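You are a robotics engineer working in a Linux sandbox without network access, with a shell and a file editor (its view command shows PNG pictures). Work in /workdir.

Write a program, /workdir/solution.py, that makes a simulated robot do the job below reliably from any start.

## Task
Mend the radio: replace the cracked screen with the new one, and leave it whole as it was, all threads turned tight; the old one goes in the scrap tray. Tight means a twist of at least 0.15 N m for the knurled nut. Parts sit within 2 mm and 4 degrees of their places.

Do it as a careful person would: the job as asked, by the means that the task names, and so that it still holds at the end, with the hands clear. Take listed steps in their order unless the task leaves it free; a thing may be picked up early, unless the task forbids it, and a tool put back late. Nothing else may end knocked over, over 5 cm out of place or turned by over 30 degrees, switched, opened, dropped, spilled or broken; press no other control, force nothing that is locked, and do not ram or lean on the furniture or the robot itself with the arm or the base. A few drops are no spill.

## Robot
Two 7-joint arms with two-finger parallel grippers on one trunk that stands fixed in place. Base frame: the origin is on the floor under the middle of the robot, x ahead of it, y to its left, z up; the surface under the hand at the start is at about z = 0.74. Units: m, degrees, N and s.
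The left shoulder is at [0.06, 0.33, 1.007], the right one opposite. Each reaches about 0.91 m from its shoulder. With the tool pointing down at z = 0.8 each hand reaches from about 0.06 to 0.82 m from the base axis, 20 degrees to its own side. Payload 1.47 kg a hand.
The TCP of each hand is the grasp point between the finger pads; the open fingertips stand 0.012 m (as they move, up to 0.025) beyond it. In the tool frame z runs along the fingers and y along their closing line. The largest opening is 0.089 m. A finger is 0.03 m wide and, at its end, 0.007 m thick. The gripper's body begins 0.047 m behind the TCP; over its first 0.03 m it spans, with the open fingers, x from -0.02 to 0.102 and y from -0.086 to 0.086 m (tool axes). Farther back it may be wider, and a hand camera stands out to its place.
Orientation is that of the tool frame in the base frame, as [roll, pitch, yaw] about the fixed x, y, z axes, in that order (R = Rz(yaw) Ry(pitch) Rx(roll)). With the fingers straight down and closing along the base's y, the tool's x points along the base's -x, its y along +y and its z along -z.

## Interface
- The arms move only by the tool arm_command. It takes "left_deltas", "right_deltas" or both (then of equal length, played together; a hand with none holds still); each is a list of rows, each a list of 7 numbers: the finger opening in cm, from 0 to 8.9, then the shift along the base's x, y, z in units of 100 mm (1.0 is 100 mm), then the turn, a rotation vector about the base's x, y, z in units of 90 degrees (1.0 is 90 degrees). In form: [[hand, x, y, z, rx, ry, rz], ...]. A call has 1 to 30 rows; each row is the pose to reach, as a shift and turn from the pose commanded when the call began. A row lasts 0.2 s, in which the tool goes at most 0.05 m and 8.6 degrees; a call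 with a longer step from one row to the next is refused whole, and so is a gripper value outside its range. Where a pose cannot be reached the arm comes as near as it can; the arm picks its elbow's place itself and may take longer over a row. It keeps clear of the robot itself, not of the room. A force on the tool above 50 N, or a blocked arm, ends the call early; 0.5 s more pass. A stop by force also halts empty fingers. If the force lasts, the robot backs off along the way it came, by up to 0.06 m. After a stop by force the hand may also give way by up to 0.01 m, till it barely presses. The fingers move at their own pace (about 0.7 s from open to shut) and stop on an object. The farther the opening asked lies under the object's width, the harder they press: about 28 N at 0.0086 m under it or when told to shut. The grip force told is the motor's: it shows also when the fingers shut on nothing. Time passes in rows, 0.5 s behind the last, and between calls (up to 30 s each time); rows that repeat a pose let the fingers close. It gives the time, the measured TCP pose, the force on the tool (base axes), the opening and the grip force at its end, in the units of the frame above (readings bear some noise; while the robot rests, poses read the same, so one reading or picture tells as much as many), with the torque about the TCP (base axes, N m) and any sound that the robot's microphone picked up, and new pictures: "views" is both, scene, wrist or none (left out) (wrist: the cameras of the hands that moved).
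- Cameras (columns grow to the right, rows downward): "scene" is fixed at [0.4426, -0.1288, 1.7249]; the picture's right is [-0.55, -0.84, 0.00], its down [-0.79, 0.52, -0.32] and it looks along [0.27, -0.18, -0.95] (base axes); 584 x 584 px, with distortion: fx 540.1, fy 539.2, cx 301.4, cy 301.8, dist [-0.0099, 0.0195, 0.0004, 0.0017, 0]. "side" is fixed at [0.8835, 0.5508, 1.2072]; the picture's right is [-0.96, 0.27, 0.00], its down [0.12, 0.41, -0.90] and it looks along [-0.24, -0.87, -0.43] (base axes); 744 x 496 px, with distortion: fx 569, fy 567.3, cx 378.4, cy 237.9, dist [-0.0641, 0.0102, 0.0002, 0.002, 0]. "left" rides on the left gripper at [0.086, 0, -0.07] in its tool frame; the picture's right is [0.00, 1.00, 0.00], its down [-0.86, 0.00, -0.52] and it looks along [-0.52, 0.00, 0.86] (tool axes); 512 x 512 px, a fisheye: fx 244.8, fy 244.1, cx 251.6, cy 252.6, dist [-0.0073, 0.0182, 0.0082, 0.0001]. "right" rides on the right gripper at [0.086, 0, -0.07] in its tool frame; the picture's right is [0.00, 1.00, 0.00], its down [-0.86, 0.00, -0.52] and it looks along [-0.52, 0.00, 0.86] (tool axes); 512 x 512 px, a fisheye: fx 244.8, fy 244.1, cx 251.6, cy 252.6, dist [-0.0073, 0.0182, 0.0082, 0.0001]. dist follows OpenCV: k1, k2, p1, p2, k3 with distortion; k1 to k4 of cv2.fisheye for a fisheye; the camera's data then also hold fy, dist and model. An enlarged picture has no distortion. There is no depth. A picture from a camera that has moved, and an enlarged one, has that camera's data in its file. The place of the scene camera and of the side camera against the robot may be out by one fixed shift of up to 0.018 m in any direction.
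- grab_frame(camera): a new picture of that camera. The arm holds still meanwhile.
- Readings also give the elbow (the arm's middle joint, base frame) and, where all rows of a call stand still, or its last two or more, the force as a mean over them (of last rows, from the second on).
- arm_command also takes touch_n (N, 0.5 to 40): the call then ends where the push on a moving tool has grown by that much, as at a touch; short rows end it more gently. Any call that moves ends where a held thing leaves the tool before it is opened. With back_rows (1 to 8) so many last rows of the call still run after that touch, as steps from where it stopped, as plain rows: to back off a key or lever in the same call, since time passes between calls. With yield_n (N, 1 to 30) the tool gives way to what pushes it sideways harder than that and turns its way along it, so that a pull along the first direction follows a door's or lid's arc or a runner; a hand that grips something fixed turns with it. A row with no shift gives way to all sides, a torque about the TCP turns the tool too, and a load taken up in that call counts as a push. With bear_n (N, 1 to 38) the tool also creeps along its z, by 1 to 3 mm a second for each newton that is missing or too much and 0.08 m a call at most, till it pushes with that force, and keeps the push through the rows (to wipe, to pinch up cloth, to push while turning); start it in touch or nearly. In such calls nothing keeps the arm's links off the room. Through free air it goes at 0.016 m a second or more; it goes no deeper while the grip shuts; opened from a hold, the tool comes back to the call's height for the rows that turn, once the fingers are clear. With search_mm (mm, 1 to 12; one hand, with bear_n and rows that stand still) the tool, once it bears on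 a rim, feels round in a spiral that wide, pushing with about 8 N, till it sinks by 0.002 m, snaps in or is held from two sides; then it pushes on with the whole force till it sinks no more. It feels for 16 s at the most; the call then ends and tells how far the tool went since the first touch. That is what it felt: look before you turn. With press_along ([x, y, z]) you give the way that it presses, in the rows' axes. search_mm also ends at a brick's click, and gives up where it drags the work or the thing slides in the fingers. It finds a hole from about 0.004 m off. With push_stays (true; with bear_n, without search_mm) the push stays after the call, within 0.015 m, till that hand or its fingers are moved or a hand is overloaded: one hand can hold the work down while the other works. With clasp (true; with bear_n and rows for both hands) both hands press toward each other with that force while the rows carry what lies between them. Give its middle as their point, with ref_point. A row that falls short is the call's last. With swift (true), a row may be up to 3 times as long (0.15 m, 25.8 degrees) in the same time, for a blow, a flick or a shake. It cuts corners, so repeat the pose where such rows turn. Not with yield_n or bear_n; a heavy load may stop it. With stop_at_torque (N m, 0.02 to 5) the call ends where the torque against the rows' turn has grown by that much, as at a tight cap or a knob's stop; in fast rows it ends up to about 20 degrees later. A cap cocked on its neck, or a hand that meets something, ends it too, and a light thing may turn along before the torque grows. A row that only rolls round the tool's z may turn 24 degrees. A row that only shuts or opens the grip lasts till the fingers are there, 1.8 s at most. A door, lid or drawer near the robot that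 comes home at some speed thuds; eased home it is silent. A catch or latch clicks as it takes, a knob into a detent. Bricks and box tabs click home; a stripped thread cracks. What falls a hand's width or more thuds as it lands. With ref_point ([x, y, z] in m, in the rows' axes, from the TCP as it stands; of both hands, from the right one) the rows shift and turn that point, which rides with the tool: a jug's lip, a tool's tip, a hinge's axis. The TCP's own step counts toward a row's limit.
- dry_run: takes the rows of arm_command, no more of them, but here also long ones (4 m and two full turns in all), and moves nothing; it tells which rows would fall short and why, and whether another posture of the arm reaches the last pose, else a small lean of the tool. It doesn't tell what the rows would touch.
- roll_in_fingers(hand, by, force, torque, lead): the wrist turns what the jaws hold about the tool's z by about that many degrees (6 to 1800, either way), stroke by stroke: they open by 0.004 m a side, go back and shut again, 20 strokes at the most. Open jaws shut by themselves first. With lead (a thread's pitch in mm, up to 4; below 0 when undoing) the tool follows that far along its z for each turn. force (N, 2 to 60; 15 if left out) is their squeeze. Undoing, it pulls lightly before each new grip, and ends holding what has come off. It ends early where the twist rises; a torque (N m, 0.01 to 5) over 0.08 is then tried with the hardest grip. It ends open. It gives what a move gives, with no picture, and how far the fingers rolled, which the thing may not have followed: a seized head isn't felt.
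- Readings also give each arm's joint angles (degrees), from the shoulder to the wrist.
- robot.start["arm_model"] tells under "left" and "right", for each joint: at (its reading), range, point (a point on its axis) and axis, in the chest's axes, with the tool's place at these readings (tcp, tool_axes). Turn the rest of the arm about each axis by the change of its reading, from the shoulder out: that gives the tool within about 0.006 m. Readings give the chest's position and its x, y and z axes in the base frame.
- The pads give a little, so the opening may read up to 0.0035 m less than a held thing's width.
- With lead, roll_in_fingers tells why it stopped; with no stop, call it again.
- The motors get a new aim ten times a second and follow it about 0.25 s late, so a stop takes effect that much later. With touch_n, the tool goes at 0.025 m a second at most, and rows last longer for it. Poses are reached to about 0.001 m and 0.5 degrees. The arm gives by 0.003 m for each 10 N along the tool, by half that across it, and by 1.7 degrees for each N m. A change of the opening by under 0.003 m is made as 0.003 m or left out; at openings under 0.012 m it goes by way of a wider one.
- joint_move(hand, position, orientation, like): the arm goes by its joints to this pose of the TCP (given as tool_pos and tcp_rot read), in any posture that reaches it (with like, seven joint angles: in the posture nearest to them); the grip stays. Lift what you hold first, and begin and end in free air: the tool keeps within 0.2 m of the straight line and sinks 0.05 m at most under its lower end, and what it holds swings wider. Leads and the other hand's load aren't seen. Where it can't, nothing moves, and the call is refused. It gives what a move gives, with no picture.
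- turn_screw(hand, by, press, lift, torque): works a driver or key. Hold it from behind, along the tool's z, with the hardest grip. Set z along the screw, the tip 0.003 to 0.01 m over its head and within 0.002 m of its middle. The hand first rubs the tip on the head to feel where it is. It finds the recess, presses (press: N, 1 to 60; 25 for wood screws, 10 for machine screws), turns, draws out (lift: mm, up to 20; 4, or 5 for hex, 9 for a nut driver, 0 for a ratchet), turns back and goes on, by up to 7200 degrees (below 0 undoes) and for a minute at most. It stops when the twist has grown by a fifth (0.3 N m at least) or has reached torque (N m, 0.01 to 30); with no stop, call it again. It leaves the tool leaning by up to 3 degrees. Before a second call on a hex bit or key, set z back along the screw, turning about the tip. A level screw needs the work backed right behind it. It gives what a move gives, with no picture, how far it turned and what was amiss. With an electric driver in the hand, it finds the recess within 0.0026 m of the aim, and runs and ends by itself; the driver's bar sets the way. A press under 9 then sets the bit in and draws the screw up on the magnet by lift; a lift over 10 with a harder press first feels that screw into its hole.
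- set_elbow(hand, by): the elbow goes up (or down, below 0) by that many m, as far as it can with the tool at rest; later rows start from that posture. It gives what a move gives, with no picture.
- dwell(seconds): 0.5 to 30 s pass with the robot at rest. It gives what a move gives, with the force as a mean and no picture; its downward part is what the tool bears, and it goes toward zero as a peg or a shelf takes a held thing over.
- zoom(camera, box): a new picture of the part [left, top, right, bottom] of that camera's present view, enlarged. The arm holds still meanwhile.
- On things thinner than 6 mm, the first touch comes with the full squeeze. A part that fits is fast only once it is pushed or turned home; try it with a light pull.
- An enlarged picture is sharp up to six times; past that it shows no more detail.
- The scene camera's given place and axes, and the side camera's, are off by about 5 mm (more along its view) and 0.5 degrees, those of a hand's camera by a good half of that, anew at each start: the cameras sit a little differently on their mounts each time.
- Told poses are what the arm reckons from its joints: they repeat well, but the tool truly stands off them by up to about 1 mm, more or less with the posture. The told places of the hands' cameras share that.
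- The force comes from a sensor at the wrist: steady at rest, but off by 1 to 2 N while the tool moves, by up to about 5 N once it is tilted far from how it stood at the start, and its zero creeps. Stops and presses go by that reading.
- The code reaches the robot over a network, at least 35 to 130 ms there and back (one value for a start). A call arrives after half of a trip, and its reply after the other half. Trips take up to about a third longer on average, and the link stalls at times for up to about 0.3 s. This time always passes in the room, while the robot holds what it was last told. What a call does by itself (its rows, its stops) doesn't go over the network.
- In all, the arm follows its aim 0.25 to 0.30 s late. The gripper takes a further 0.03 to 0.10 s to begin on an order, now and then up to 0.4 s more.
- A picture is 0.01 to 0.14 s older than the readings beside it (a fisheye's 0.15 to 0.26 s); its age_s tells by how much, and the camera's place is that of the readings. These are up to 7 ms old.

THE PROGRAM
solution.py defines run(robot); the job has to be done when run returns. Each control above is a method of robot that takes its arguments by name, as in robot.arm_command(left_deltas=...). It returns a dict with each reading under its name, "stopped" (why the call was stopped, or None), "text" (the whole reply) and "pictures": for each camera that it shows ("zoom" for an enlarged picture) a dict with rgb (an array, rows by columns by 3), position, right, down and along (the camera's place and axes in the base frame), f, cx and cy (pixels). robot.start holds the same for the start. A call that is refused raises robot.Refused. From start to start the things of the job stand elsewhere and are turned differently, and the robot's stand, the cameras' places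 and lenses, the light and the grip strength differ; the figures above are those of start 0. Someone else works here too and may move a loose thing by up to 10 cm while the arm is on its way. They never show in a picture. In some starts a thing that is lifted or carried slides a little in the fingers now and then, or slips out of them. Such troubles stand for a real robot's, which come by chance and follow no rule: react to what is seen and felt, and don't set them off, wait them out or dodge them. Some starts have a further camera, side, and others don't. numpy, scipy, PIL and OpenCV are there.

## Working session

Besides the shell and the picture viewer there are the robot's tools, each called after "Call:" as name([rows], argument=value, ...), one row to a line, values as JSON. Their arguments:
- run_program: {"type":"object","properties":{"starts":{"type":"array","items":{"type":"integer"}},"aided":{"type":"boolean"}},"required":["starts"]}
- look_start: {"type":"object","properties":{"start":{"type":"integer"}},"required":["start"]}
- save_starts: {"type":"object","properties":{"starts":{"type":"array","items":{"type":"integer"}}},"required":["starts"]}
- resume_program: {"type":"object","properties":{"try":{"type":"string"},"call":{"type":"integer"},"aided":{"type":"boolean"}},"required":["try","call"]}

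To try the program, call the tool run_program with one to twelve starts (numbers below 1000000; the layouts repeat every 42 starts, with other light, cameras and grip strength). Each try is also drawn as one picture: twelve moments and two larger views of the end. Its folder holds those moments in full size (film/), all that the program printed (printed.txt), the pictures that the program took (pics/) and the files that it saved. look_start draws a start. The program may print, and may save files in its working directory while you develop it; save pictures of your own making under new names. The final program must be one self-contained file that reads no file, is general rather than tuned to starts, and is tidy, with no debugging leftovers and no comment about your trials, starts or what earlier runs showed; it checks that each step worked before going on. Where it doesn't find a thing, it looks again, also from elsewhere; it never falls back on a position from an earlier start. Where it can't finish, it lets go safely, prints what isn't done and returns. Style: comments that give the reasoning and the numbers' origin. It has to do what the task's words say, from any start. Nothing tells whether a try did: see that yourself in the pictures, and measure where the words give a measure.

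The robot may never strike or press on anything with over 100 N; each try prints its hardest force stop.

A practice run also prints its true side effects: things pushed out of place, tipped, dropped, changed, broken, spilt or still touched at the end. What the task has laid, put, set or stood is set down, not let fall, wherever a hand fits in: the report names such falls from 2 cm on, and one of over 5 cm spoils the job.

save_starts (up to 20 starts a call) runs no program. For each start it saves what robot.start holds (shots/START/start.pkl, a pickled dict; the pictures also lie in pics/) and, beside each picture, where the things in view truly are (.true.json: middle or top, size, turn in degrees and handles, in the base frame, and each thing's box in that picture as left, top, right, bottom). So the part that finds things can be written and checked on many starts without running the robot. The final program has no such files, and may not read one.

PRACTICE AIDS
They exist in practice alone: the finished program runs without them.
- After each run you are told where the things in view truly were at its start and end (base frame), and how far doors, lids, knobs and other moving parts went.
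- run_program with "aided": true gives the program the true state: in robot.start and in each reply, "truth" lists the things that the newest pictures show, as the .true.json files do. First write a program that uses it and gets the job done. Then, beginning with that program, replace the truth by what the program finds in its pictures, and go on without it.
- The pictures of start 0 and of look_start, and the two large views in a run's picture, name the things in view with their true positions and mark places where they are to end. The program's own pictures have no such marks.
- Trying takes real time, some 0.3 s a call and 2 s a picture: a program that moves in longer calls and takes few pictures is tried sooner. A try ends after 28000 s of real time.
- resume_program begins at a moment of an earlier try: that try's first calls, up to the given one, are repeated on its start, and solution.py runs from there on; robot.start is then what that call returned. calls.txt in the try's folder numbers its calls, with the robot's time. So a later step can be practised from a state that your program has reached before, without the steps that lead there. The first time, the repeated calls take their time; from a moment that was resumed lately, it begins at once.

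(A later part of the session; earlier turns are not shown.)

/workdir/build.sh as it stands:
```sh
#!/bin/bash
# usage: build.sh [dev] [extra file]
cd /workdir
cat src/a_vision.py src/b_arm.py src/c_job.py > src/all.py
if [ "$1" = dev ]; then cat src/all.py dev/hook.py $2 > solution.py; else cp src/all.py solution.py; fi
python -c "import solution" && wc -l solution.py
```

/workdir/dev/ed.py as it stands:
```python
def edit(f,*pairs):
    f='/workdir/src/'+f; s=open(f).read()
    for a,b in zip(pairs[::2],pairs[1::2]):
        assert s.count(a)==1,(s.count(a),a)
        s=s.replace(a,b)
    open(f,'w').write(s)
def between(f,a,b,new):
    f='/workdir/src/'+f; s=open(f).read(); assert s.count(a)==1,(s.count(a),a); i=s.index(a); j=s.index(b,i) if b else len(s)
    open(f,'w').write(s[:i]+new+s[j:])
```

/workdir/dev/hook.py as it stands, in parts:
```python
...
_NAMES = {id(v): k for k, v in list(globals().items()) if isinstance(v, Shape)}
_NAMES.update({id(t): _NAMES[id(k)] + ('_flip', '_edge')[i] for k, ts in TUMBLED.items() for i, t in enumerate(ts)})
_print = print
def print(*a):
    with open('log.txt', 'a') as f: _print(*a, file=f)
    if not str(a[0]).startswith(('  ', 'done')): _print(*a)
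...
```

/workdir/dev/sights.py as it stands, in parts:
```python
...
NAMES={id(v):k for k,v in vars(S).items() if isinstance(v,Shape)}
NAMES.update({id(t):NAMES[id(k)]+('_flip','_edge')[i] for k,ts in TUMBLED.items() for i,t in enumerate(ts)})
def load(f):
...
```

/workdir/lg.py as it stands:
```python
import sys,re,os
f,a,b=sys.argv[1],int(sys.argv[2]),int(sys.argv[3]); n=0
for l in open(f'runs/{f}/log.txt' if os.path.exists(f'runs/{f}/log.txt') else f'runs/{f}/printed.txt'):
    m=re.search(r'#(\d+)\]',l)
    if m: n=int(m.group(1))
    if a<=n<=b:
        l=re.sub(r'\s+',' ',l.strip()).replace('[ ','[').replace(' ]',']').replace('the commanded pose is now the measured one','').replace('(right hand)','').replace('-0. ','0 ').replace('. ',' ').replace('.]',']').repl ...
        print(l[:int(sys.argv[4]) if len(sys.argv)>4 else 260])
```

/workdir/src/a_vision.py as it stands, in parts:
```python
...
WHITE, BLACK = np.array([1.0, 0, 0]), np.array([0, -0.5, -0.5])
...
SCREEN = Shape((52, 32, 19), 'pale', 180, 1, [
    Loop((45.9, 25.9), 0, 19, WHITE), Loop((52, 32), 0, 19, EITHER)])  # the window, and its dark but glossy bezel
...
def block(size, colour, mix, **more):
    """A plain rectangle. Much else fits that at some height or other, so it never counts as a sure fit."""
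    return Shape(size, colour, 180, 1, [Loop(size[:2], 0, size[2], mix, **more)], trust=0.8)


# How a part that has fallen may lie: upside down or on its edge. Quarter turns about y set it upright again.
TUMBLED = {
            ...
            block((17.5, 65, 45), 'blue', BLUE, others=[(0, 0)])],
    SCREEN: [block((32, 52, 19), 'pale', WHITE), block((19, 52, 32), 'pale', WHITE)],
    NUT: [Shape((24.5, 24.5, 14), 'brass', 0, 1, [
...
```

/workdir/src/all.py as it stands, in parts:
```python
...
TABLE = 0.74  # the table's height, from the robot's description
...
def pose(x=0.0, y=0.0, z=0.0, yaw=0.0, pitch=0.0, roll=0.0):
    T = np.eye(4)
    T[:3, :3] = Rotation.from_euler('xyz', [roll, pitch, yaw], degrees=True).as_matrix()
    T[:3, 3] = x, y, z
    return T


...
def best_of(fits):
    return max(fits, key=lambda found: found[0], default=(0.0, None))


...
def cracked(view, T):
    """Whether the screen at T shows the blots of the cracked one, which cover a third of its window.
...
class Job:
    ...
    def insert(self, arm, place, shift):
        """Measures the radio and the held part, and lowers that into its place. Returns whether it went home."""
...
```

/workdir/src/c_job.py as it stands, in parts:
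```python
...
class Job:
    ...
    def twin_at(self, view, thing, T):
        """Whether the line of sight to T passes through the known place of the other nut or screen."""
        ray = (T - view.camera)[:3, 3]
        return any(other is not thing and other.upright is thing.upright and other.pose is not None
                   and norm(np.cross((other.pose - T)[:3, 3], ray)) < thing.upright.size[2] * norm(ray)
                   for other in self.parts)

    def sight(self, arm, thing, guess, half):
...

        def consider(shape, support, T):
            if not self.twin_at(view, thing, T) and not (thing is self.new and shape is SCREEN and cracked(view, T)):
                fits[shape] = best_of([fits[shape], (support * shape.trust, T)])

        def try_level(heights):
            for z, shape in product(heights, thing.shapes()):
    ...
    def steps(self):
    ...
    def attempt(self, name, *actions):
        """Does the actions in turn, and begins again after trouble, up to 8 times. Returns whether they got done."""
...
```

View /workdir/v/m.png

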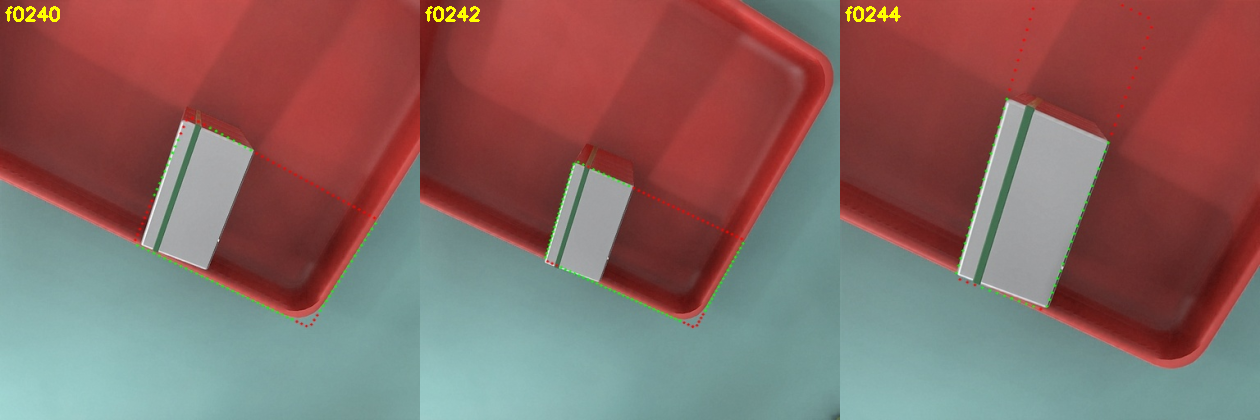

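```bash
cd /workdir && python - <<'E'
import sys; sys.path.insert(0,'dev')
from ed import *
edit('src/a_vision.py', """    SCREEN: [block((32, 52, 19), 'pale', WHITE), block((19, 52, 32), 'pale', WHITE)],""",
"""    SCREEN: [block(size, 'pale', WHITE) for size in ((32, 52, 19), (19, 52, 32), (19, 32, 52))],""",
"# How a part that has fallen may lie: upside down or on its edge. Quarter turns about y set it upright again.",
"# How a part that has fallen may lie: upside down, on its edge or on its end. Quarter turns about y set it upright.")
E
sed -i "s/('_flip', '_edge')\[i\]/('_flip', '_edge', '_end')[i]/; s/('_flip','_edge')\[i\]/('_flip','_edge','_end')[i]/" dev/*.py
./build.sh; (timeout 500 python dev/sights.py 035_start147 240 242 244 248 250 252 254 256 258 260 262 264 266 268 270 272 274 276 278 280 282 284 286 288 290 292 294 296 298 300 302 304 306 308 310 312 314 316 318 320 211 213 215 199 201 203 205 207 209 200 202 204 206 208 210 2>&1 | cut -c1-170)
```

```text
1403 solution.py
147 202 old SCREEN (620 -236 764 | 0 0 -150) 0.98 new SCREEN (620 -236 764 | 0 0 -150) 0.98 0.3s 
147 240 old SCREEN_flip (644 46 783 | 0 0 -173) 0.61 new SCREEN_flip (644 45 782 | 0 0 -173) 0.49 3.0s 
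147 242 old SCREEN_flip (650 44 788 | 8 10 -168) 0.69 new SCREEN_flip (650 44 788 | 8 10 -168) 0.55 3.0s 
147 244 old SCREEN_edge (650 64 761 | 0 0 -78) 0.63 new SCREEN_edge (650 64 762 | 0 0 -78) 0.50 3.1s 
147 248 old SCREEN_edge (808 -25 740 | 0 0 110) 0.51 new SCREEN_edge (832 -19 783 | 0 0 110) 0.41 3.0s <<<
147 250 old SCREEN_flip (643 52 765 | -21 28 88) 0.63 new SCREEN (646 48 767 | -48 -20 9) 0.56 3.0s <<<
147 252 old SCREEN_edge (834 -148 740 | 0 0 15) 0.58 new SCREEN (731 -84 739 | 0 0 142) 0.99 0.3s <<<
147 254 old SCREEN_edge (634 56 760 | 0 0 102) 0.65 new SCREEN (650 50 759 | -48 -21 9) 0.56 3.0s <<<
147 256 old SCREEN_edge (472 40 740 | 0 0 126) 0.00 new SCREEN (472 40 740 | 0 0 126) 0.00 2.9s <<<
147 258 old SCREEN (505 -154 761 | 0 0 90) 0.19 new SCREEN (512 -165 720 | 3 27 122) 0.46 2.8s <<<
147 262 old SCREEN_edge (1068 -255 750 | -2 -6 12) 0.65 new SCREEN (979 -291 811 | 4 20 2) 0.49 3.0s <<<
147 264 old SCREEN_edge (831 -165 788 | 16 18 8) 0.76 new SCREEN_edge (884 -133 738 | -6 13 -18) 0.58 3.1s <<<
147 266 old SCREEN_edge (812 -172 796 | 62 79 76) 0.71 new SCREEN_flip (882 -128 796 | 0 0 3) 0.45 3.2s <<<
147 268 old SCREEN_edge (808 -176 792 | 33 77 48) 0.74 new SCREEN_edge (858 -204 739 | 0 0 15) 0.39 3.2s <<<
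147 270 old SCREEN_edge (969 57 762 | 8 -57 104) 0.52 new SCREEN_flip (1017 -20 740 | 0 0 103) 0.39 3.1s <<<
147 272 old SCREEN_edge (894 -227 759 | 0 0 55) 0.63 new SCREEN (810 -132 792 | -35 -0 20) 0.59 3.2s <<<
147 274 old SCREEN_flip (892 -139 790 | -24 -31 12) 0.89 new SCREEN_flip (892 -139 790 | -24 -31 12) 0.71 3.4s 
147 276 old SCREEN_edge (825 -116 770 | 67 22 39) 0.79 new SCREEN_edge (825 -118 770 | 65 24 39) 0.63 3.2s 
147 278 old SCREEN_flip (881 -136 796 | 0 0 2) 0.82 new SCREEN_flip (874 -129 799 | 18 17 10) 0.72 3.3s <<<
147 280 old SCREEN_flip (479 -476 785 | 0 0 119) 0.69 new SCREEN_flip (479 -476 786 | 0 0 119) 0.56 3.4s 
147 282 old SCREEN_edge (645 62 732 | 0 0 103) 0.75 new SCREEN_edge (645 62 732 | 0 0 103) 0.60 3.2s 
147 284 old SCREEN_edge (630 56 722 | 6 -11 100) 0.77 new SCREEN (621 49 708 | 0 0 -167) 0.56 3.2s <<<
147 286 old SCREEN_flip (622 52 700 | 3 -13 101) 0.89 new SCREEN_flip (622 52 700 | 3 -13 101) 0.71 3.3s 
147 288 old SCREEN_flip (630 43 704 | 4 28 104) 0.94 new SCREEN_flip (630 43 704 | 4 28 104) 0.75 3.3s 
147 290 old SCREEN_flip (456 -359 794 | 0 0 -151) 0.85 new SCREEN_flip (518 -321 749 | 0 0 119) 0.45 3.2s <<<
147 292 old SCREEN_flip (499 -396 807 | 0 0 -151) 0.78 new SCREEN_flip (499 -396 806 | 0 0 -151) 0.62 3.0s 
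147 294 old SCREEN_flip (522 -353 788 | 0 0 -151) 0.62 new SCREEN_flip (522 -353 787 | 0 0 -151) 0.49 3.0s 
147 296 old SCREEN_flip (520 -393 804 | 0 0 -151) 0.76 new SCREEN_flip (520 -393 804 | 0 0 -151) 0.61 3.2s 
147 298 old SCREEN (120 -675 740 | 0 0 90) 0.07 new SCREEN_edge (224 -687 783 | 3 -1 123) 0.18 3.2s <<<
147 300 old SCREEN_flip (482 -472 785 | 0 0 119) 0.72 new SCREEN_flip (483 -472 786 | 0 0 119) 0.58 3.2s 
147 302 old SCREEN_flip (417 -377 748 | 0 0 119) 0.56 new SCREEN_flip (417 -377 748 | 0 0 119) 0.45 3.2s 
147 304 old SCREEN_flip (549 -360 782 | 0 0 119) 0.73 new SCREEN_flip (549 -360 782 | 0 0 119) 0.59 3.2s 
147 306 old SCREEN_flip (513 -378 796 | -19 0 119) 0.82 new SCREEN_flip (518 -322 750 | 0 0 119) 0.44 3.3s <<<
147 308 old SCREEN_flip (517 -402 807 | 0 0 -151) 0.67 new SCREEN_flip (517 -402 807 | 0 0 -151) 0.53 3.2s 
147 310 old SCREEN_flip (517 -412 808 | 8 -4 -150) 0.74 new SCREEN_flip (558 -425 774 | 0 0 119) 0.54 3.2s <<<
147 314 old SCREEN_flip (956 -274 753 | 0 0 91) 0.46 new SCREEN (924 -219 772 | 11 2 151) 0.48 3.1s <<<
147 316 old SCREEN_flip (885 -289 768 | -36 31 84) 0.63 new SCREEN (880 -281 758 | -5 -18 13) 0.47 3.2s <<<
147 318 old SCREEN (882 -176 769 | -12 -5 84) 0.60 new SCREEN (875 -285 752 | -16 -0 3) 0.47 3.2s <<<
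147 320 old SCREEN_flip (582 -426 785 | 0 0 119) 0.68 new SCREEN_flip (582 -426 786 | 0 0 119) 0.55 3.2s Traceback (most recent call last):
  File "<stdin>", line 3, in <module>
  File "/workdir/dev/ed.py", line 2, in edit
    f='/workdir/src/'+f; s=open(f).read()
                           ~~~~^^^
FileNotFoundError: [Errno 2] No such file or directory: '/workdir/src/src/a_vision.py'
```

```bash
cd /workdir && python - <<'E'
import sys; sys.path.insert(0,'dev')
from ed import *
edit('a_vision.py', """    SCREEN: [block((32, 52, 19), 'pale', WHITE), block((19, 52, 32), 'pale', WHITE)],""",
"""    SCREEN: [block(size, 'pale', WHITE) for size in ((32, 52, 19), (19, 52, 32), (19, 32, 52))],""",
"# How a part that has fallen may lie: upside down or on its edge. Quarter turns about y set it upright again.",
"# How a part that has fallen may lie: upside down, on its edge or on its end. Quarter turns about y set it upright.")
E
./build.sh; (timeout 500 python dev/sights.py 035_start147 240 242 244 248 250 254 256 258 260 262 264 266 268 270 272 274 276 278 280 282 284 286 288 290 292 294 296 298 300 302 304 306 308 310 312 314 316 318 320  2>&1 | cut -d' ' -f2,11- | cut -c1-170); python lg.py 035_start147 250 330 130 | grep -v -E "recog|askew|cand" | head -70
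```

```text
1403 solution.py
240 -173) 0.61 new SCREEN_end (641 61 744 | 0 0 -78) 0.76 3.8s <<<
242 -168) 0.69 new SCREEN_end (641 62 743 | 0 0 102) 0.78 3.8s <<<
244 -78) 0.63 new SCREEN_end (642 49 746 | -2 -15 -77) 0.78 3.9s <<<
248 110) 0.51 new SCREEN_end (799 -32 796 | 0 0 110) 0.46 4.0s <<<
250 88) 0.63 new SCREEN_end (643 63 739 | 0 0 -78) 0.78 3.8s <<<
254 102) 0.65 new SCREEN_end (643 62 739 | 0 0 102) 0.78 3.8s <<<
256 126) 0.00 new SCREEN (472 40 740 | 0 0 126) 0.00 3.7s <<<
258 90) 0.19 new SCREEN (512 -165 720 | 3 27 122) 0.46 3.5s <<<
262 12) 0.65 new SCREEN (979 -291 811 | 4 20 2) 0.49 3.4s <<<
264 8) 0.76 new SCREEN_end (850 -187 769 | -22 -2 -31) 0.64 3.5s <<<
266 76) 0.71 new SCREEN_end (866 -128 784 | -26 -25 27) 0.60 3.8s <<<
268 48) 0.74 new SCREEN_edge (858 -204 739 | 0 0 15) 0.39 4.0s <<<
270 104) 0.52 new SCREEN_flip (1017 -20 740 | 0 0 103) 0.39 3.8s <<<
272 55) 0.63 new SCREEN (810 -132 792 | -35 -0 20) 0.59 3.8s <<<
274 12) 0.89 new SCREEN_flip (892 -139 790 | -24 -31 12) 0.71 4.0s 
276 39) 0.79 new SCREEN_edge (825 -118 770 | 65 24 39) 0.63 3.9s 
278 2) 0.82 new SCREEN_flip (874 -129 799 | 18 17 10) 0.72 4.0s <<<
280 119) 0.69 new SCREEN_flip (479 -476 786 | 0 0 119) 0.56 4.1s 
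282 103) 0.75 new SCREEN_end (643 63 739 | 0 0 102) 0.78 3.8s <<<
284 100) 0.77 new SCREEN_end (642 62 744 | 0 0 102) 0.78 3.6s <<<
286 101) 0.89 new SCREEN_end (641 62 744 | 0 0 102) 0.78 3.8s <<<
288 104) 0.94 new SCREEN_flip (630 43 704 | 4 28 104) 0.75 4.0s 
290 -151) 0.85 new SCREEN_flip (518 -321 749 | 0 0 119) 0.45 4.0s <<<
292 -151) 0.78 new SCREEN_flip (499 -396 806 | 0 0 -151) 0.62 3.9s 
294 -151) 0.62 new SCREEN_flip (522 -353 787 | 0 0 -151) 0.49 3.8s 
296 -151) 0.76 new SCREEN_flip (520 -393 804 | 0 0 -151) 0.61 3.8s 
298 90) 0.07 new SCREEN_edge (224 -687 783 | 3 -1 123) 0.18 3.7s <<<
300 119) 0.72 new SCREEN_flip (483 -472 786 | 0 0 119) 0.58 4.0s 
302 119) 0.56 new SCREEN_flip (417 -377 748 | 0 0 119) 0.45 3.9s 
304 119) 0.73 new SCREEN_flip (549 -360 782 | 0 0 119) 0.59 3.7s 
306 119) 0.82 new SCREEN_flip (518 -322 750 | 0 0 119) 0.44 4.0s <<<
308 -151) 0.67 new SCREEN_flip (517 -402 807 | 0 0 -151) 0.53 3.9s 
310 -150) 0.74 new SCREEN_flip (558 -425 774 | 0 0 119) 0.54 3.9s <<<
314 91) 0.46 new SCREEN (924 -219 772 | 11 2 151) 0.48 3.7s <<<
316 84) 0.63 new SCREEN (880 -281 758 | -5 -18 13) 0.47 3.5s <<<
318 84) 0.60 new SCREEN_end (862 -197 777 | -15 4 -27) 0.50 3.4s <<<
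320 119) 0.68 new SCREEN_flip (582 -426 786 | 0 0 119) 0.55 3.8s 
[448.9 #251] r move 7 [4.9 68.49 -141.35 -0.18 3.26 -6.73 -16.37] -> [584.4 -163.2 970.5] [-179.8 -42.5 17.5] F [-0.4 -1.8 -0.9] M
[455.4 #253] r move 7 [4.9 -69.77 143.08 -0.15 -5.39 10.96 16.58] -> [514.4 -20.3 969.5] [-179.9 -30.4 34.2] F [-0.3 -1.3 -1.1] Mz
[461.3 #255] r move 8 [4.9 -45.14 57.62 0.15 -18.22 23.2 7.48] -> [469.6 37.6 969.9] [180.0 -1.1 42.0] F [-0.2 -0.2 -0.2] Mz 0.01 
[467.0 #257] r move 8 [4.9 90.27 -137.57 0.03 0.13 -0.2 -17.23] -> [559.8 -100.5 970.1] [-180.0 -1.1 24.8] F [-0.3 -0.3 0.1] Mz 0.
[474.5 #259] r move 14 [4.9 -229.69 -349.78 79.97 0.02 1.23 -51] -> [329.6 -449.4 1050.4] [179.9 -0.2 -26.0] F [-0.2 -0.1 0.0] Mz 
[481.4 #261] r move 15 [4.9 279.73 140.47 -80.12 -12.7 -59.81 25.64] -> [609.3 -309.2 969.8] [-179.9 -60.5 2.2] F [-0.7 -2.1 -0.6]
[486.9 #263] r move 6 [4.9 -10.68 89.55 0.06 -1.62 13.33 9.33] -> [599.3 -219.6 969.6] [-180.0 -47.5 11.4] F [-0.6 -1.8 -0.6] Mz 0
[492.9 #265] r move 8 [4.9 178.3 43.4 -67.72 -7.63 36.49 0.56] -> [778.1 -177 901.7] [179.8 -10.6 12.2] F [-0.4 -0.7 -0.6] Mz 0.03
[498.8 #267] r move 4 [4.9 -19.73 -6.6 7.53 0.02 0.19 -0.23] -> [758.3 -182.7 909.1] [-179.9 -10.2 11.6] F [-0.4 -0.6 -0.3] Mz 0.0
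[506.4 #269] r move 11 [4.9 -185.91 53.79 60.58 14.89 -50.02 8.92] -> [572.2 -129.3 969.7] [-179.8 -62.4 21.1] F [-0.5 -2.4 -1.6] 
[513.3 #271] r move 7 [4.9 27.91 -96.34 0.09 -4.15 14.23 -10.37] -> [600.1 -225.7 969] [179.8 -47.8 11.0] F [-0.8 -1.8 -0.8] Mz 0.
[520.3 #273] r move 9 [4.9 178.27 89.78 -103.93 -8.43 36.61 4.04] -> [778.3 -136 865] [179.6 -10.5 15.2] F [-0.2 -0.5 -0.3] Mz 0.0
[526.8 #275] r move 5 [4.9 46.82 -18.68 14.15 2.5 -9.53 -2.2] -> [825.3 -154.6 878.8] [179.9 -20.2 13.0] F [-0.5 -1.0 0.0] Mz 0.05
[532.8 #277] r move 5 [4.9 -52.91 24.15 4.5 -2.46 9.76 2.71] -> [772.5 -130.5 883.1] [179.9 -10.4 15.8] F [-0.4 -0.5 -0.3] Mz 0.01
[540.5 #279] r move 15 [4.9 -338.33 -319.56 86.33 0.22 10.26 -33.4] -> [434 -449.8 969.6] [-180.0 -0.2 -17.8] F [-0.3 -0.1 0.2] Mz
[548.3 #281] r move 15 [4.9 75.9 436.3 0.12 4.93 -32.37 51.52] -> [510.2 -13.8 969.6] [-179.9 -31.8 34.9] F [-0.6 -1.5 -1.0] Mz 0.
[554.1 #283] r move 8 [4.9 102.2 53.12 -115.6 -17.95 26.15 -1.24] -> [612.1 39.3 854.1] [179.7 -0.1 34.0] F [-0.3 0.0 -0.1] Mz 0.0
[558.8 #285] r move 4 [4.9 -14.84 -5.41 -9.92 0.06 0.08 0.27] -> [597.3 33.7 844.2] [-179.8 0.2 34.0] F [-0.3 -0.2 0.1] Mz 0.0 w 0
[563.9 #287] r move 4 [4.9 -8.27 -4.25 -0.27 -0.02 -0.08 0.13] -> [589.4 29.4 844.2] [-179.8 0.1 34.0] F [-0.5 0.0 -0.2] Mz 0.0 w 
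[570.6 #289] r move 13 [4.9 -71.15 -335.57 125.94 -0.05 -0.05 -31.15] -> [517.9 -306.1 970] [-180.0 0.0 3.2] F [-0.6 0.1 0.1] Mz 0
[576.9 #291] r move 7 [4.9 -101.45 -50.39 -66.75 0 0 -7.3] -> [416.3 -356.6 903] [-180.0 0.0 -4.1] F [-0.3 0.0 0.0] Mz 0.02 w 0.04
[582.7 #293] r move 5 [4.9 43.19 -33.14 12.1 0 0 -4.29] -> [459.7 -389.5 915.1] [179.9 -0.1 -8.5] F [-0.5 0.0 0.1] Mz 0.02 w 0.048
[588.3 #295] r move 5 [4.9 22.72 38.84 -18.78 0.03 0.03 5.68] -> [482.6 -350.7 896.2] [180.0 0.0 -3.0] F [-0.6 0.1 0.2] Mz -0.01 w
[595.6 #297] r move 13 [4.9 -300.45 -199.27 73.63 0 0 -64.87] -> [181.4 -550 970] [-180.0 0.1 -67.8] F [-0.3 0.1 -0.2] Mz 0.01 w 0
[601.4 #299] r move 11 [4.9 268.18 118 0 -0.02 -0.02 53.1] -> [450.6 -431.8 970.6] [179.9 0.0 -14.6] F [-0.6 -0.3 0.0] Mz 0.0 w 0.
[607.2 #301] r move 5 [4.9 -28.18 71.94 -0.18 0.03 -0.01 9.9] -> [421.6 -360 969.5] [179.9 0.0 -4.8] F [-0.2 -0.1 -0.1] Mz 0.01 w 
[613.2 #303] r move 7 [4.9 150.12 -50 0.15 0.03 0 -4.12] -> [572.6 -410 970.1] [-179.9 0.1 -8.9] F [-0.8 -0.3 -0.1] Mz 0.01 w 0.04
[619.0 #305] r move 6 [4.9 -64.18 92 -0.03 -0.03 -0.03 10.42] -> [507.6 -317.9 969.9] [179.9 0.0 1.6] F [-0.6 -0.1 -0.2] Mz 0.01 w
[624.9 #307] r move 6 [4.9 -34.52 -55.68 -64.88 0.03 0 -7.58] -> [473.6 -373.7 905.1] [179.8 -0.1 -6.1] F [-0.9 -0.1 0.1] Mz 0.0 w
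[629.9 #309] r move 4 [4.9 4.11 -21.89 10.68 0.06 0.02 -2.87] -> [477.3 -395.9 915.9] [-179.8 -0.1 -8.7] F [-0.5 0.0 -0.1] Mz 0.0 
[635.7 #311] r move 7 [4.9 123.11 -35.7 54.19 -4.07 -23.36 -1.75] -> [600.7 -431.3 970.5] [179.9 -23.8 -10.6] F [-0.7 -0.7 0.2] Mz
[640.9 #313] r move 10 [4.9 4.16 176.97 -0.15 -0.68 -29.62 18.12] -> [604.6 -253.7 969.8] [179.7 -53.1 8.0] F [-0.8 -2.0 -1.0] Mz 
[646.4 #315] r move 5 [4.9 5.26 -79.71 0.06 0.01 0.69 -8.27] -> [609.8 -334 969.7] [-179.7 -52.4 -0.4] F [-1.1 -1.9 -0.2] Mz 0.23 
[651.8 #317] r move 6 [4.9 -5.12 79.31 0.09 -0.6 8.32 8.2] -> [604.9 -254.9 970] [-180.0 -44.5 7.7] F [-0.9 -1.7 -0.4] Mz 0.17 w 0
[658.9 #319] r move 11 [4.9 -24.84 -171.3 0 1.02 44.43 -17.36] -> [580 -426.2 969.8] [-179.8 0.0 -10.7] F [-0.6 0.0 0.2] Mz 0.0 w 
[666.5 #321] r move 12 [4.9 25.02 169.89 0.06 -1.28 -49.69 17.07] -> [604.9 -256.4 969.8] [180.0 -49.4 7.8] F [-0.9 -1.8 -0.5] Mz 
[672.5 #323] r move 6 [4.9 3.49 -114.68 0.06 0.12 -3.99 -12] -> [608.2 -371.5 970] [179.9 -53.5 -4.3] F [-0.8 -1.8 -0.4] Mz 0.23 w
[680.7 #325] r move 9 [4.9 199.04 18.29 -125.19 2.05 38.42 2.45] -> [807.3 -352.7 845.1] [-180.0 -15.1 -1.5] F [-0.6 -0.3 0.3] Mz 
[686.5 #327] r move 5 [4.9 10.5 18.41 64.26 -0.09 -4.97 1.34] -> [817.7 -334.1 909] [-180.0 -19.8 -0.6] F [-0.4 -0.8 -0.1] Mz 0.05
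[693.2 #329] r move 9 [4.9 -209.67 -40.54 60.89 -1.48 -33.36 -4.14] -> [608.3 -375 970] [-179.8 -53.4 -4.8] F [-1.0 -1.4 -0.1] Mz 
```

```bash
cd /workdir && cat dev/res.py; ls dev; cat dev/q3.py; ls runs/035_start147/state*
```

```text
"""usage: res.py RUN CALL body.py  -> builds solution.py that restores the state saved at CALL and runs body(job)"""
import sys,base64,subprocess
run,call,body=sys.argv[1:4]
raw=base64.b64encode(open(f'/workdir/runs/{run}/state{int(call):04d}.pkl','rb').read()).decode()
open('/tmp/extra.py','w').write(f'''
import base64 as _b64
_STATE=_pickle.loads(_b64.b64decode("{raw}"))
{open(body).read()}
def run(robot):
    start=dict(robot.start); start['pictures']={{}}
    for c in ('scene','right','left'):
        r=robot.grab_frame(camera=c); start['pictures'][c]=r['pictures'][c]
    R=_Robot(robot); R.start=start; _S['n']={int(call)}+3
    job=Job(R); st=_STATE
    job.mat=np.unpackbits(st['mat'])[:job.mat.size].reshape(job.mat.shape).astype(bool)
    for t,d in zip(job.things,st['things']): vars(t).update(d)
    for a,d in zip(job.arms,st['arms']):
        a.mount,a.aim,a.opening,a.width=d['mount'],d['aim'],d['opening'],d['width']; a.first_view.mat=d['mat']
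    job.parked={{a for a in job.arms if a.side in st['parked']}}
    try: body(job)
    except Exception: print(_tb.format_exc())
    print('END clock', job.right.readings['clock'], 'calls', _S['n'])
''')
subprocess.run(['/workdir/build.sh','dev','/tmp/extra.py'])
a_vision_old.py
col.py
col2.py
crack.py
crack2.py
drop.py
e1.py
e10.py
e11.py
e12.py
e13.py
e2.py
e3.py
e4.py
e5.py
e6.py
e7.py
e8.py
e9.py
ed.py
geo.py
geo2.py
geo3.py
geo4.py
geo5.py
geo6.py
hook.py
inhand.py
left.py
lib0.py
lies.py
lies2.py
lies3.py
lies4.py
m1.py
m2.py
m3.py
match_try.py
mock.py
mount.pkl
nutfit.py
nutpics.py
ortho.py
q1.py
q2.py
q3.py
res.py
scores.py
scores2.py
scr.py
scr2.py
scr3.py
sights.py
sl.sh
stats.py
stud.py
t1.py
tries.py
def body(job):
    arm = job.right
    def fit_plate(tag):
        n = _S['n']; _S['ins'] = 0
        ok = job.attempt('plate', job.recover, partial(job.install, job.plate))
        print('RESULT', tag, ok, 'inserts', _S['ins'], 'rubs', _S.get('rubs', 0), n, _S['n']); _S['rubs'] = 0
    ins, rub = Job.insert, Arm.rub
    def i2(*a): _S['ins'] += 1; return ins(*a)
    def r2(s): _S['rubs'] = _S.get('rubs', 0) + 1; rub(s)
    Job.insert, Arm.rub = i2, r2
    fit_plate('as is')
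    for way, turn in ((0, 0), (90, 0), (180, 0), (270, 0), (45, 2), (225, -2), (135, 0), (0, 3)):
        job.remove(job.plate)
        job.find_radio()
        g = job.grasps(arm, job.frame, [job.frame.pose], 0)[0]
        arm.open_for(job.frame.width(g)); tool = job.frame.pose @ g
        arm.go(arm.above(tool)); arm.lower(tool, 5, 5 * MM); arm.shut_on(job.frame)
        arm.move(moved(arm.aim, apply(pose(yaw=way + yaw_of(job.body.pose)), [2.5 * MM, 0, 0]), turn * UP), step=MM, rest=2)
        arm.open(); arm.move(arm.above(arm.aim), step=0.02)
        job.find_radio()
        fit_plate((way, turn))
runs/035_start147/state0000.pkl
runs/035_start147/state0020.pkl
runs/035_start147/state0035.pkl
runs/035_start147/state0093.pkl
runs/035_start147/state0151.pkl
runs/035_start147/state0168.pkl
runs/035_start147/state0185.pkl
runs/035_start147/state1815.pkl
runs/035_start147/state1816.pkl
```

```bash
cd /workdir && python - <<'E'
import sys; sys.path.insert(0,'dev')
from ed import *
edit('c_job.py', """        def consider(shape, support, T):
            if not self.twin_at(view, thing, T) and not (thing is self.new and shape is SCREEN and cracked(view, T)):
                fits[shape] = best_of([fits[shape], (support * shape.trust, T)])
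""", """        def consider(shape, support, T):
            mistaken = self.twin_at(view, thing, T) or thing is self.new and shape is SCREEN and cracked(view, T)
            if not mistaken and T[2, 3] > TABLE - 0.015:  # a true fit may come out somewhat under the table, no more
                fits[shape] = best_of([fits[shape], (support * shape.trust, T)])
""")
E
cat > dev/q4.py <<'E'
def body(job):
    job.old.fitted, job.old.lost, job.old.pose = False, True, pose(0.628, 0.0488, 0.817, -149.8)
    job.left.aim, job.right.aim = job.left.tool, job.right.tool
    job.left.width, job.left.opening, job.parked = 0.032, 0.049, {job.right}
    for name, step in list(job.steps())[6:8]:
        print('RESULT', name, job.attempt(name, job.recover, step))
E
python dev/res.py 035_start147 185 dev/q4.py; grep -n "^23[5-9]\|^ *23[5-9]" runs/035_start147/calls.txt | cut -c1-150; grep -h "recog\|askew" runs/03[35]_start*/log.txt | grep -E "q (0.9|1.0)" | grep -v "_flip\|_edge" | awk '{for(i=1;i<=NF;i++) if($i ~ /^\(/){print $(i+2); break}}' | sort -n | head -8
```

```text
1517 solution.py
235:235 400.8 s arm_command
236:236 402.0 s arm_command
237:237 403.3 s arm_command
238:238 407.3 s arm_command
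239:239 411.6 s arm_command
730.6
733.4
734.1
735.3
735.5
735.6
735.9
736.5
```

Call:
resume_program(try="035_start147", call=237, aided=true)

```text
start 147: the program ran to its end; ended at 609 s after 112 calls; force stops 0; side effects: none; picture: runs/036_start147/film.png
truly, at the start (base frame, m): radio body middle [0.659, -0.319, 0.773], turned -150.0 degrees; new screen middle [0.73, -0.084, 0.749], turned -38.0 degrees; screen frame middle [0.626, -0.262, 0.775], turned -150.0 degrees; face plate middle [0.649, -0.302, 0.783], turned -150.0 degrees; knurled nut middle [0.679, -0.227, 0.789], turned -150.0 degrees; knurled nut middle [0.568, -0.291, 0.789], turned -150.0 degrees; cracked screen middle [0.626, -0.262, 0.77], turned -150.0 degrees; scrap top [0.664, 0.074, 0.744], turned -83.0 degrees; scrap tray middle [0.664, 0.074, 0.752], turned -83.0 degrees
truly, at the end (base frame, m): radio body middle [0.658, -0.318, 0.773], turned -150.0 degrees; new screen middle [0.626, -0.261, 0.77], turned 30.0 degrees; screen frame middle [0.52, -0.15, 0.749], turned -150.0 degrees; face plate middle [0.492, -0.401, 0.757], turned -151.0 degrees; knurled nut middle [0.615, -0.105, 0.747], turned -59.0 degrees; knurled nut middle [0.46, -0.24, 0.747], turned -61.0 degrees; cracked screen middle [0.663, 0.074, 0.753], turned -23.0 degrees; scrap top [0.664, 0.074, 0.744], turned -83.0 degrees; leaflet middle [0.947, -0.194, 0.873], turned -75.0 degrees; scrap tray middle [0.664, 0.074, 0.752], turned -83.0 degrees
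RESULT put the cracked screen in the scrap tray True
RESULT fit the new screen True
END clock 608.5 calls 297
```

```bash
cd /workdir && grep -E "sight|spot" runs/036_start147/log.txt | awk '$NF!="" ' | grep -E "q (0.9|1.0)|spot" | cut -c1-150 | head -30; ./build.sh; awk 'length>120{print FILENAME": "FNR": "length}' solution.py; python dev/mock.py | grep -c ' OK '; grep -n -i -E "open\(['\"]|truth|pickle|start [0-9]|trial|debug" solution.py; md5sum solution.py; cp solution.py old/final_candidate_1.py
```

```text
  [ 411.9 #191] recog SCREEN_end try_level<sight (641.6 61.6 744.1 | 0.0 0.0 -77.7) d (-18.2 -4.3 -11.9 | 0.0 0.0 72.1) q 0.94 pic 191
  [ 411.9 #191] recog SCREEN_end try_level<sight (641.6 61.6 744.5 | 0.0 0.0 -77.7) d (-18.3 -4.2 -16.5 | 0.0 0.0 72.1) q 0.95 pic 191
  [ 411.9 #191] askew SCREEN_end sight<look (641.3 61.6 741.1 | 0.0 0.0 -77.6) d (-0.1 -0.3 -3.4 | 0.0 0.0 0.1) q 0.97 pic 191
  [ 417.5 #193] recog SCREEN_end try_level<sight (641.4 61.5 744.1 | 0.0 0.0 -77.8) d (0.2 0.1 -11.9 | 0.0 0.0 -0.2) q 0.97 pic 193
  [ 417.5 #193] askew SCREEN_end sight<look (636.8 62.7 741.0 | -3.9 2.5 -78.4) d (-2.0 -4.2 -0.1 | -3.9 2.5 -0.7) q 0.97 pic 193
  [ 417.5 #193] askew SCREEN_end sight<look (641.2 61.4 742.9 | 0.0 0.0 -77.7) d (0.0 -0.3 -1.2 | 0.0 0.0 0.1) q 0.97 pic 193
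  [ 417.5 #193] spot cracked screen (445.0 30.0 740.0 | 0.0 0.0 0.0)
  [ 432.3 #199] spot cracked screen (445.0 30.0 740.0 | 0.0 0.0 0.0)
  [ 446.3 #208] recog SCREEN_end try_level<sight (444.7 29.2 737.0 | 0.0 0.0 -137.4) d (0.8 0.4 -3.0 | 0.0 0.0 -0.4) q 0.97 pic 208
  [ 446.3 #208] askew SCREEN_end sight<look (461.8 46.8 745.7 | -2.6 31.1 -139.2) d (-23.7 -0.8 -17.8 | -2.6 31.1 -2.3) q 0.97 pic 208
  [ 446.3 #208] askew SCREEN_end sight<look (444.5 29.1 736.3 | 0.0 0.0 -137.3) d (0.2 -0.0 -0.7 | 0.0 0.0 0.1) q 0.97 pic 208
  [ 451.6 #210] recog SCREEN_end try_level<sight (444.7 29.2 737.6 | 0.0 0.0 -137.2) d (-0.0 0.0 -2.4 | 0.0 0.0 0.2) q 0.97 pic 210
  [ 451.6 #210] recog SCREEN_end try_level<sight (445.2 29.5 740.0 | 0.0 0.0 -137.2) d (-0.5 0.1 -16.0 | 0.0 0.0 0.2) q 0.97 pic 210
  [ 451.6 #210] recog SCREEN_end try_level<sight (445.4 29.6 741.3 | 0.0 0.0 -137.2) d (-0.8 0.1 -19.7 | 0.0 0.0 0.2) q 0.94 pic 210
  [ 451.6 #210] askew SCREEN_end sight<look (444.6 29.1 737.4 | 0.0 0.0 -137.2) d (0.1 0.0 0.4 | 0.0 0.0 0.2) q 0.97 pic 210
  [ 451.6 #210] askew SCREEN_flip sight<look (427.5 12.3 675.2 | -4.9 9.8 -139.3) d (10.6 7.0 -64.8 | -4.9 9.8 -2.0) q 0.93 pic 210
  [ 451.6 #210] askew SCREEN_end sight<look (444.7 29.1 737.4 | 0.0 0.0 -137.2) d (0.0 -0.0 -0.2 | 0.0 0.0 -0.0) q 0.97 pic 210
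  [ 456.9 #212] recog SCREEN_end try_level<sight (444.7 29.1 737.1 | 0.0 0.0 -137.2) d (0.0 -0.0 -2.9 | 0.0 0.0 -0.0) q 0.97 pic 212
  [ 456.9 #212] askew SCREEN_end sight<look (461.8 47.0 745.9 | -2.7 31.3 -139.2) d (-24.7 -1.4 -17.6 | -2.7 31.3 -2.1) q 0.98 pic 212
  [ 456.9 #212] askew SCREEN_end sight<look (444.5 29.0 736.2 | 0.0 0.0 -137.1) d (0.2 -0.0 -0.9 | 0.0 0.0 0.1) q 0.97 pic 212
  [ 462.3 #214] recog SCREEN_end try_level<sight (444.4 28.9 738.0 | 0.0 0.0 -137.2) d (25.0 2.3 -2.0 | 0.0 0.0 2.0) q 0.98 pic 214
  [ 462.3 #214] recog SCREEN_end try_level<sight (444.9 29.3 739.8 | 0.0 0.0 -137.1) d (24.3 2.3 -16.2 | 0.0 0.0 2.2) q 0.98 pic 214
  [ 462.3 #214] recog SCREEN_end try_level<sight (445.2 29.5 740.7 | 0.0 0.0 -137.0) d (24.0 2.3 -20.3 | 0.0 0.0 2.2) q 0.98 pic 214
  [ 462.3 #214] askew SCREEN_end sight<look (458.8 43.8 745.3 | -2.3 25.6 -139.3) d (4.0 0.4 1.7 | 0.4 -5.6 -0.3) q 0.95 pic 214
  [ 462.3 #214] askew SCREEN_end sight<look (444.3 28.8 737.8 | 0.0 0.0 -137.2) d (0.1 -0.0 -0.1 | 0.0 0.0 0.0) q 0.98 pic 214
  [ 467.5 #216] recog SCREEN_end try_level<sight (444.7 29.2 737.0 | 0.0 0.0 -137.2) d (-0.5 -0.1 -3.0 | 0.0 0.0 -0.0) q 0.97 pic 216
  [ 467.5 #216] recog SCREEN_end try_level<sight (445.3 29.6 740.0 | 0.0 0.0 -137.2) d (-1.2 0.1 -16.0 | 0.0 0.0 0.1) q 0.97 pic 216
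  [ 467.5 #216] askew SCREEN_end sight<look (444.6 29.2 736.8 | 0.0 0.0 -137.3) d (-0.4 -0.1 -1.2 | 0.0 0.0 -0.0) q 0.97 pic 216
  [ 467.5 #216] askew SCREEN_end sight<look (444.6 29.2 736.7 | 0.0 0.0 -137.3) d (0.1 -0.0 -0.3 | 0.0 0.0 -0.0) q 0.97 pic 216
  [ 467.5 #216] spot cracked screen (445.0 30.0 740.0 | 0.0 0.0 0.0)
1404 solution.py
42
24f8d2925adb24f79ac0dd2ee6ae5455  solution.py
```

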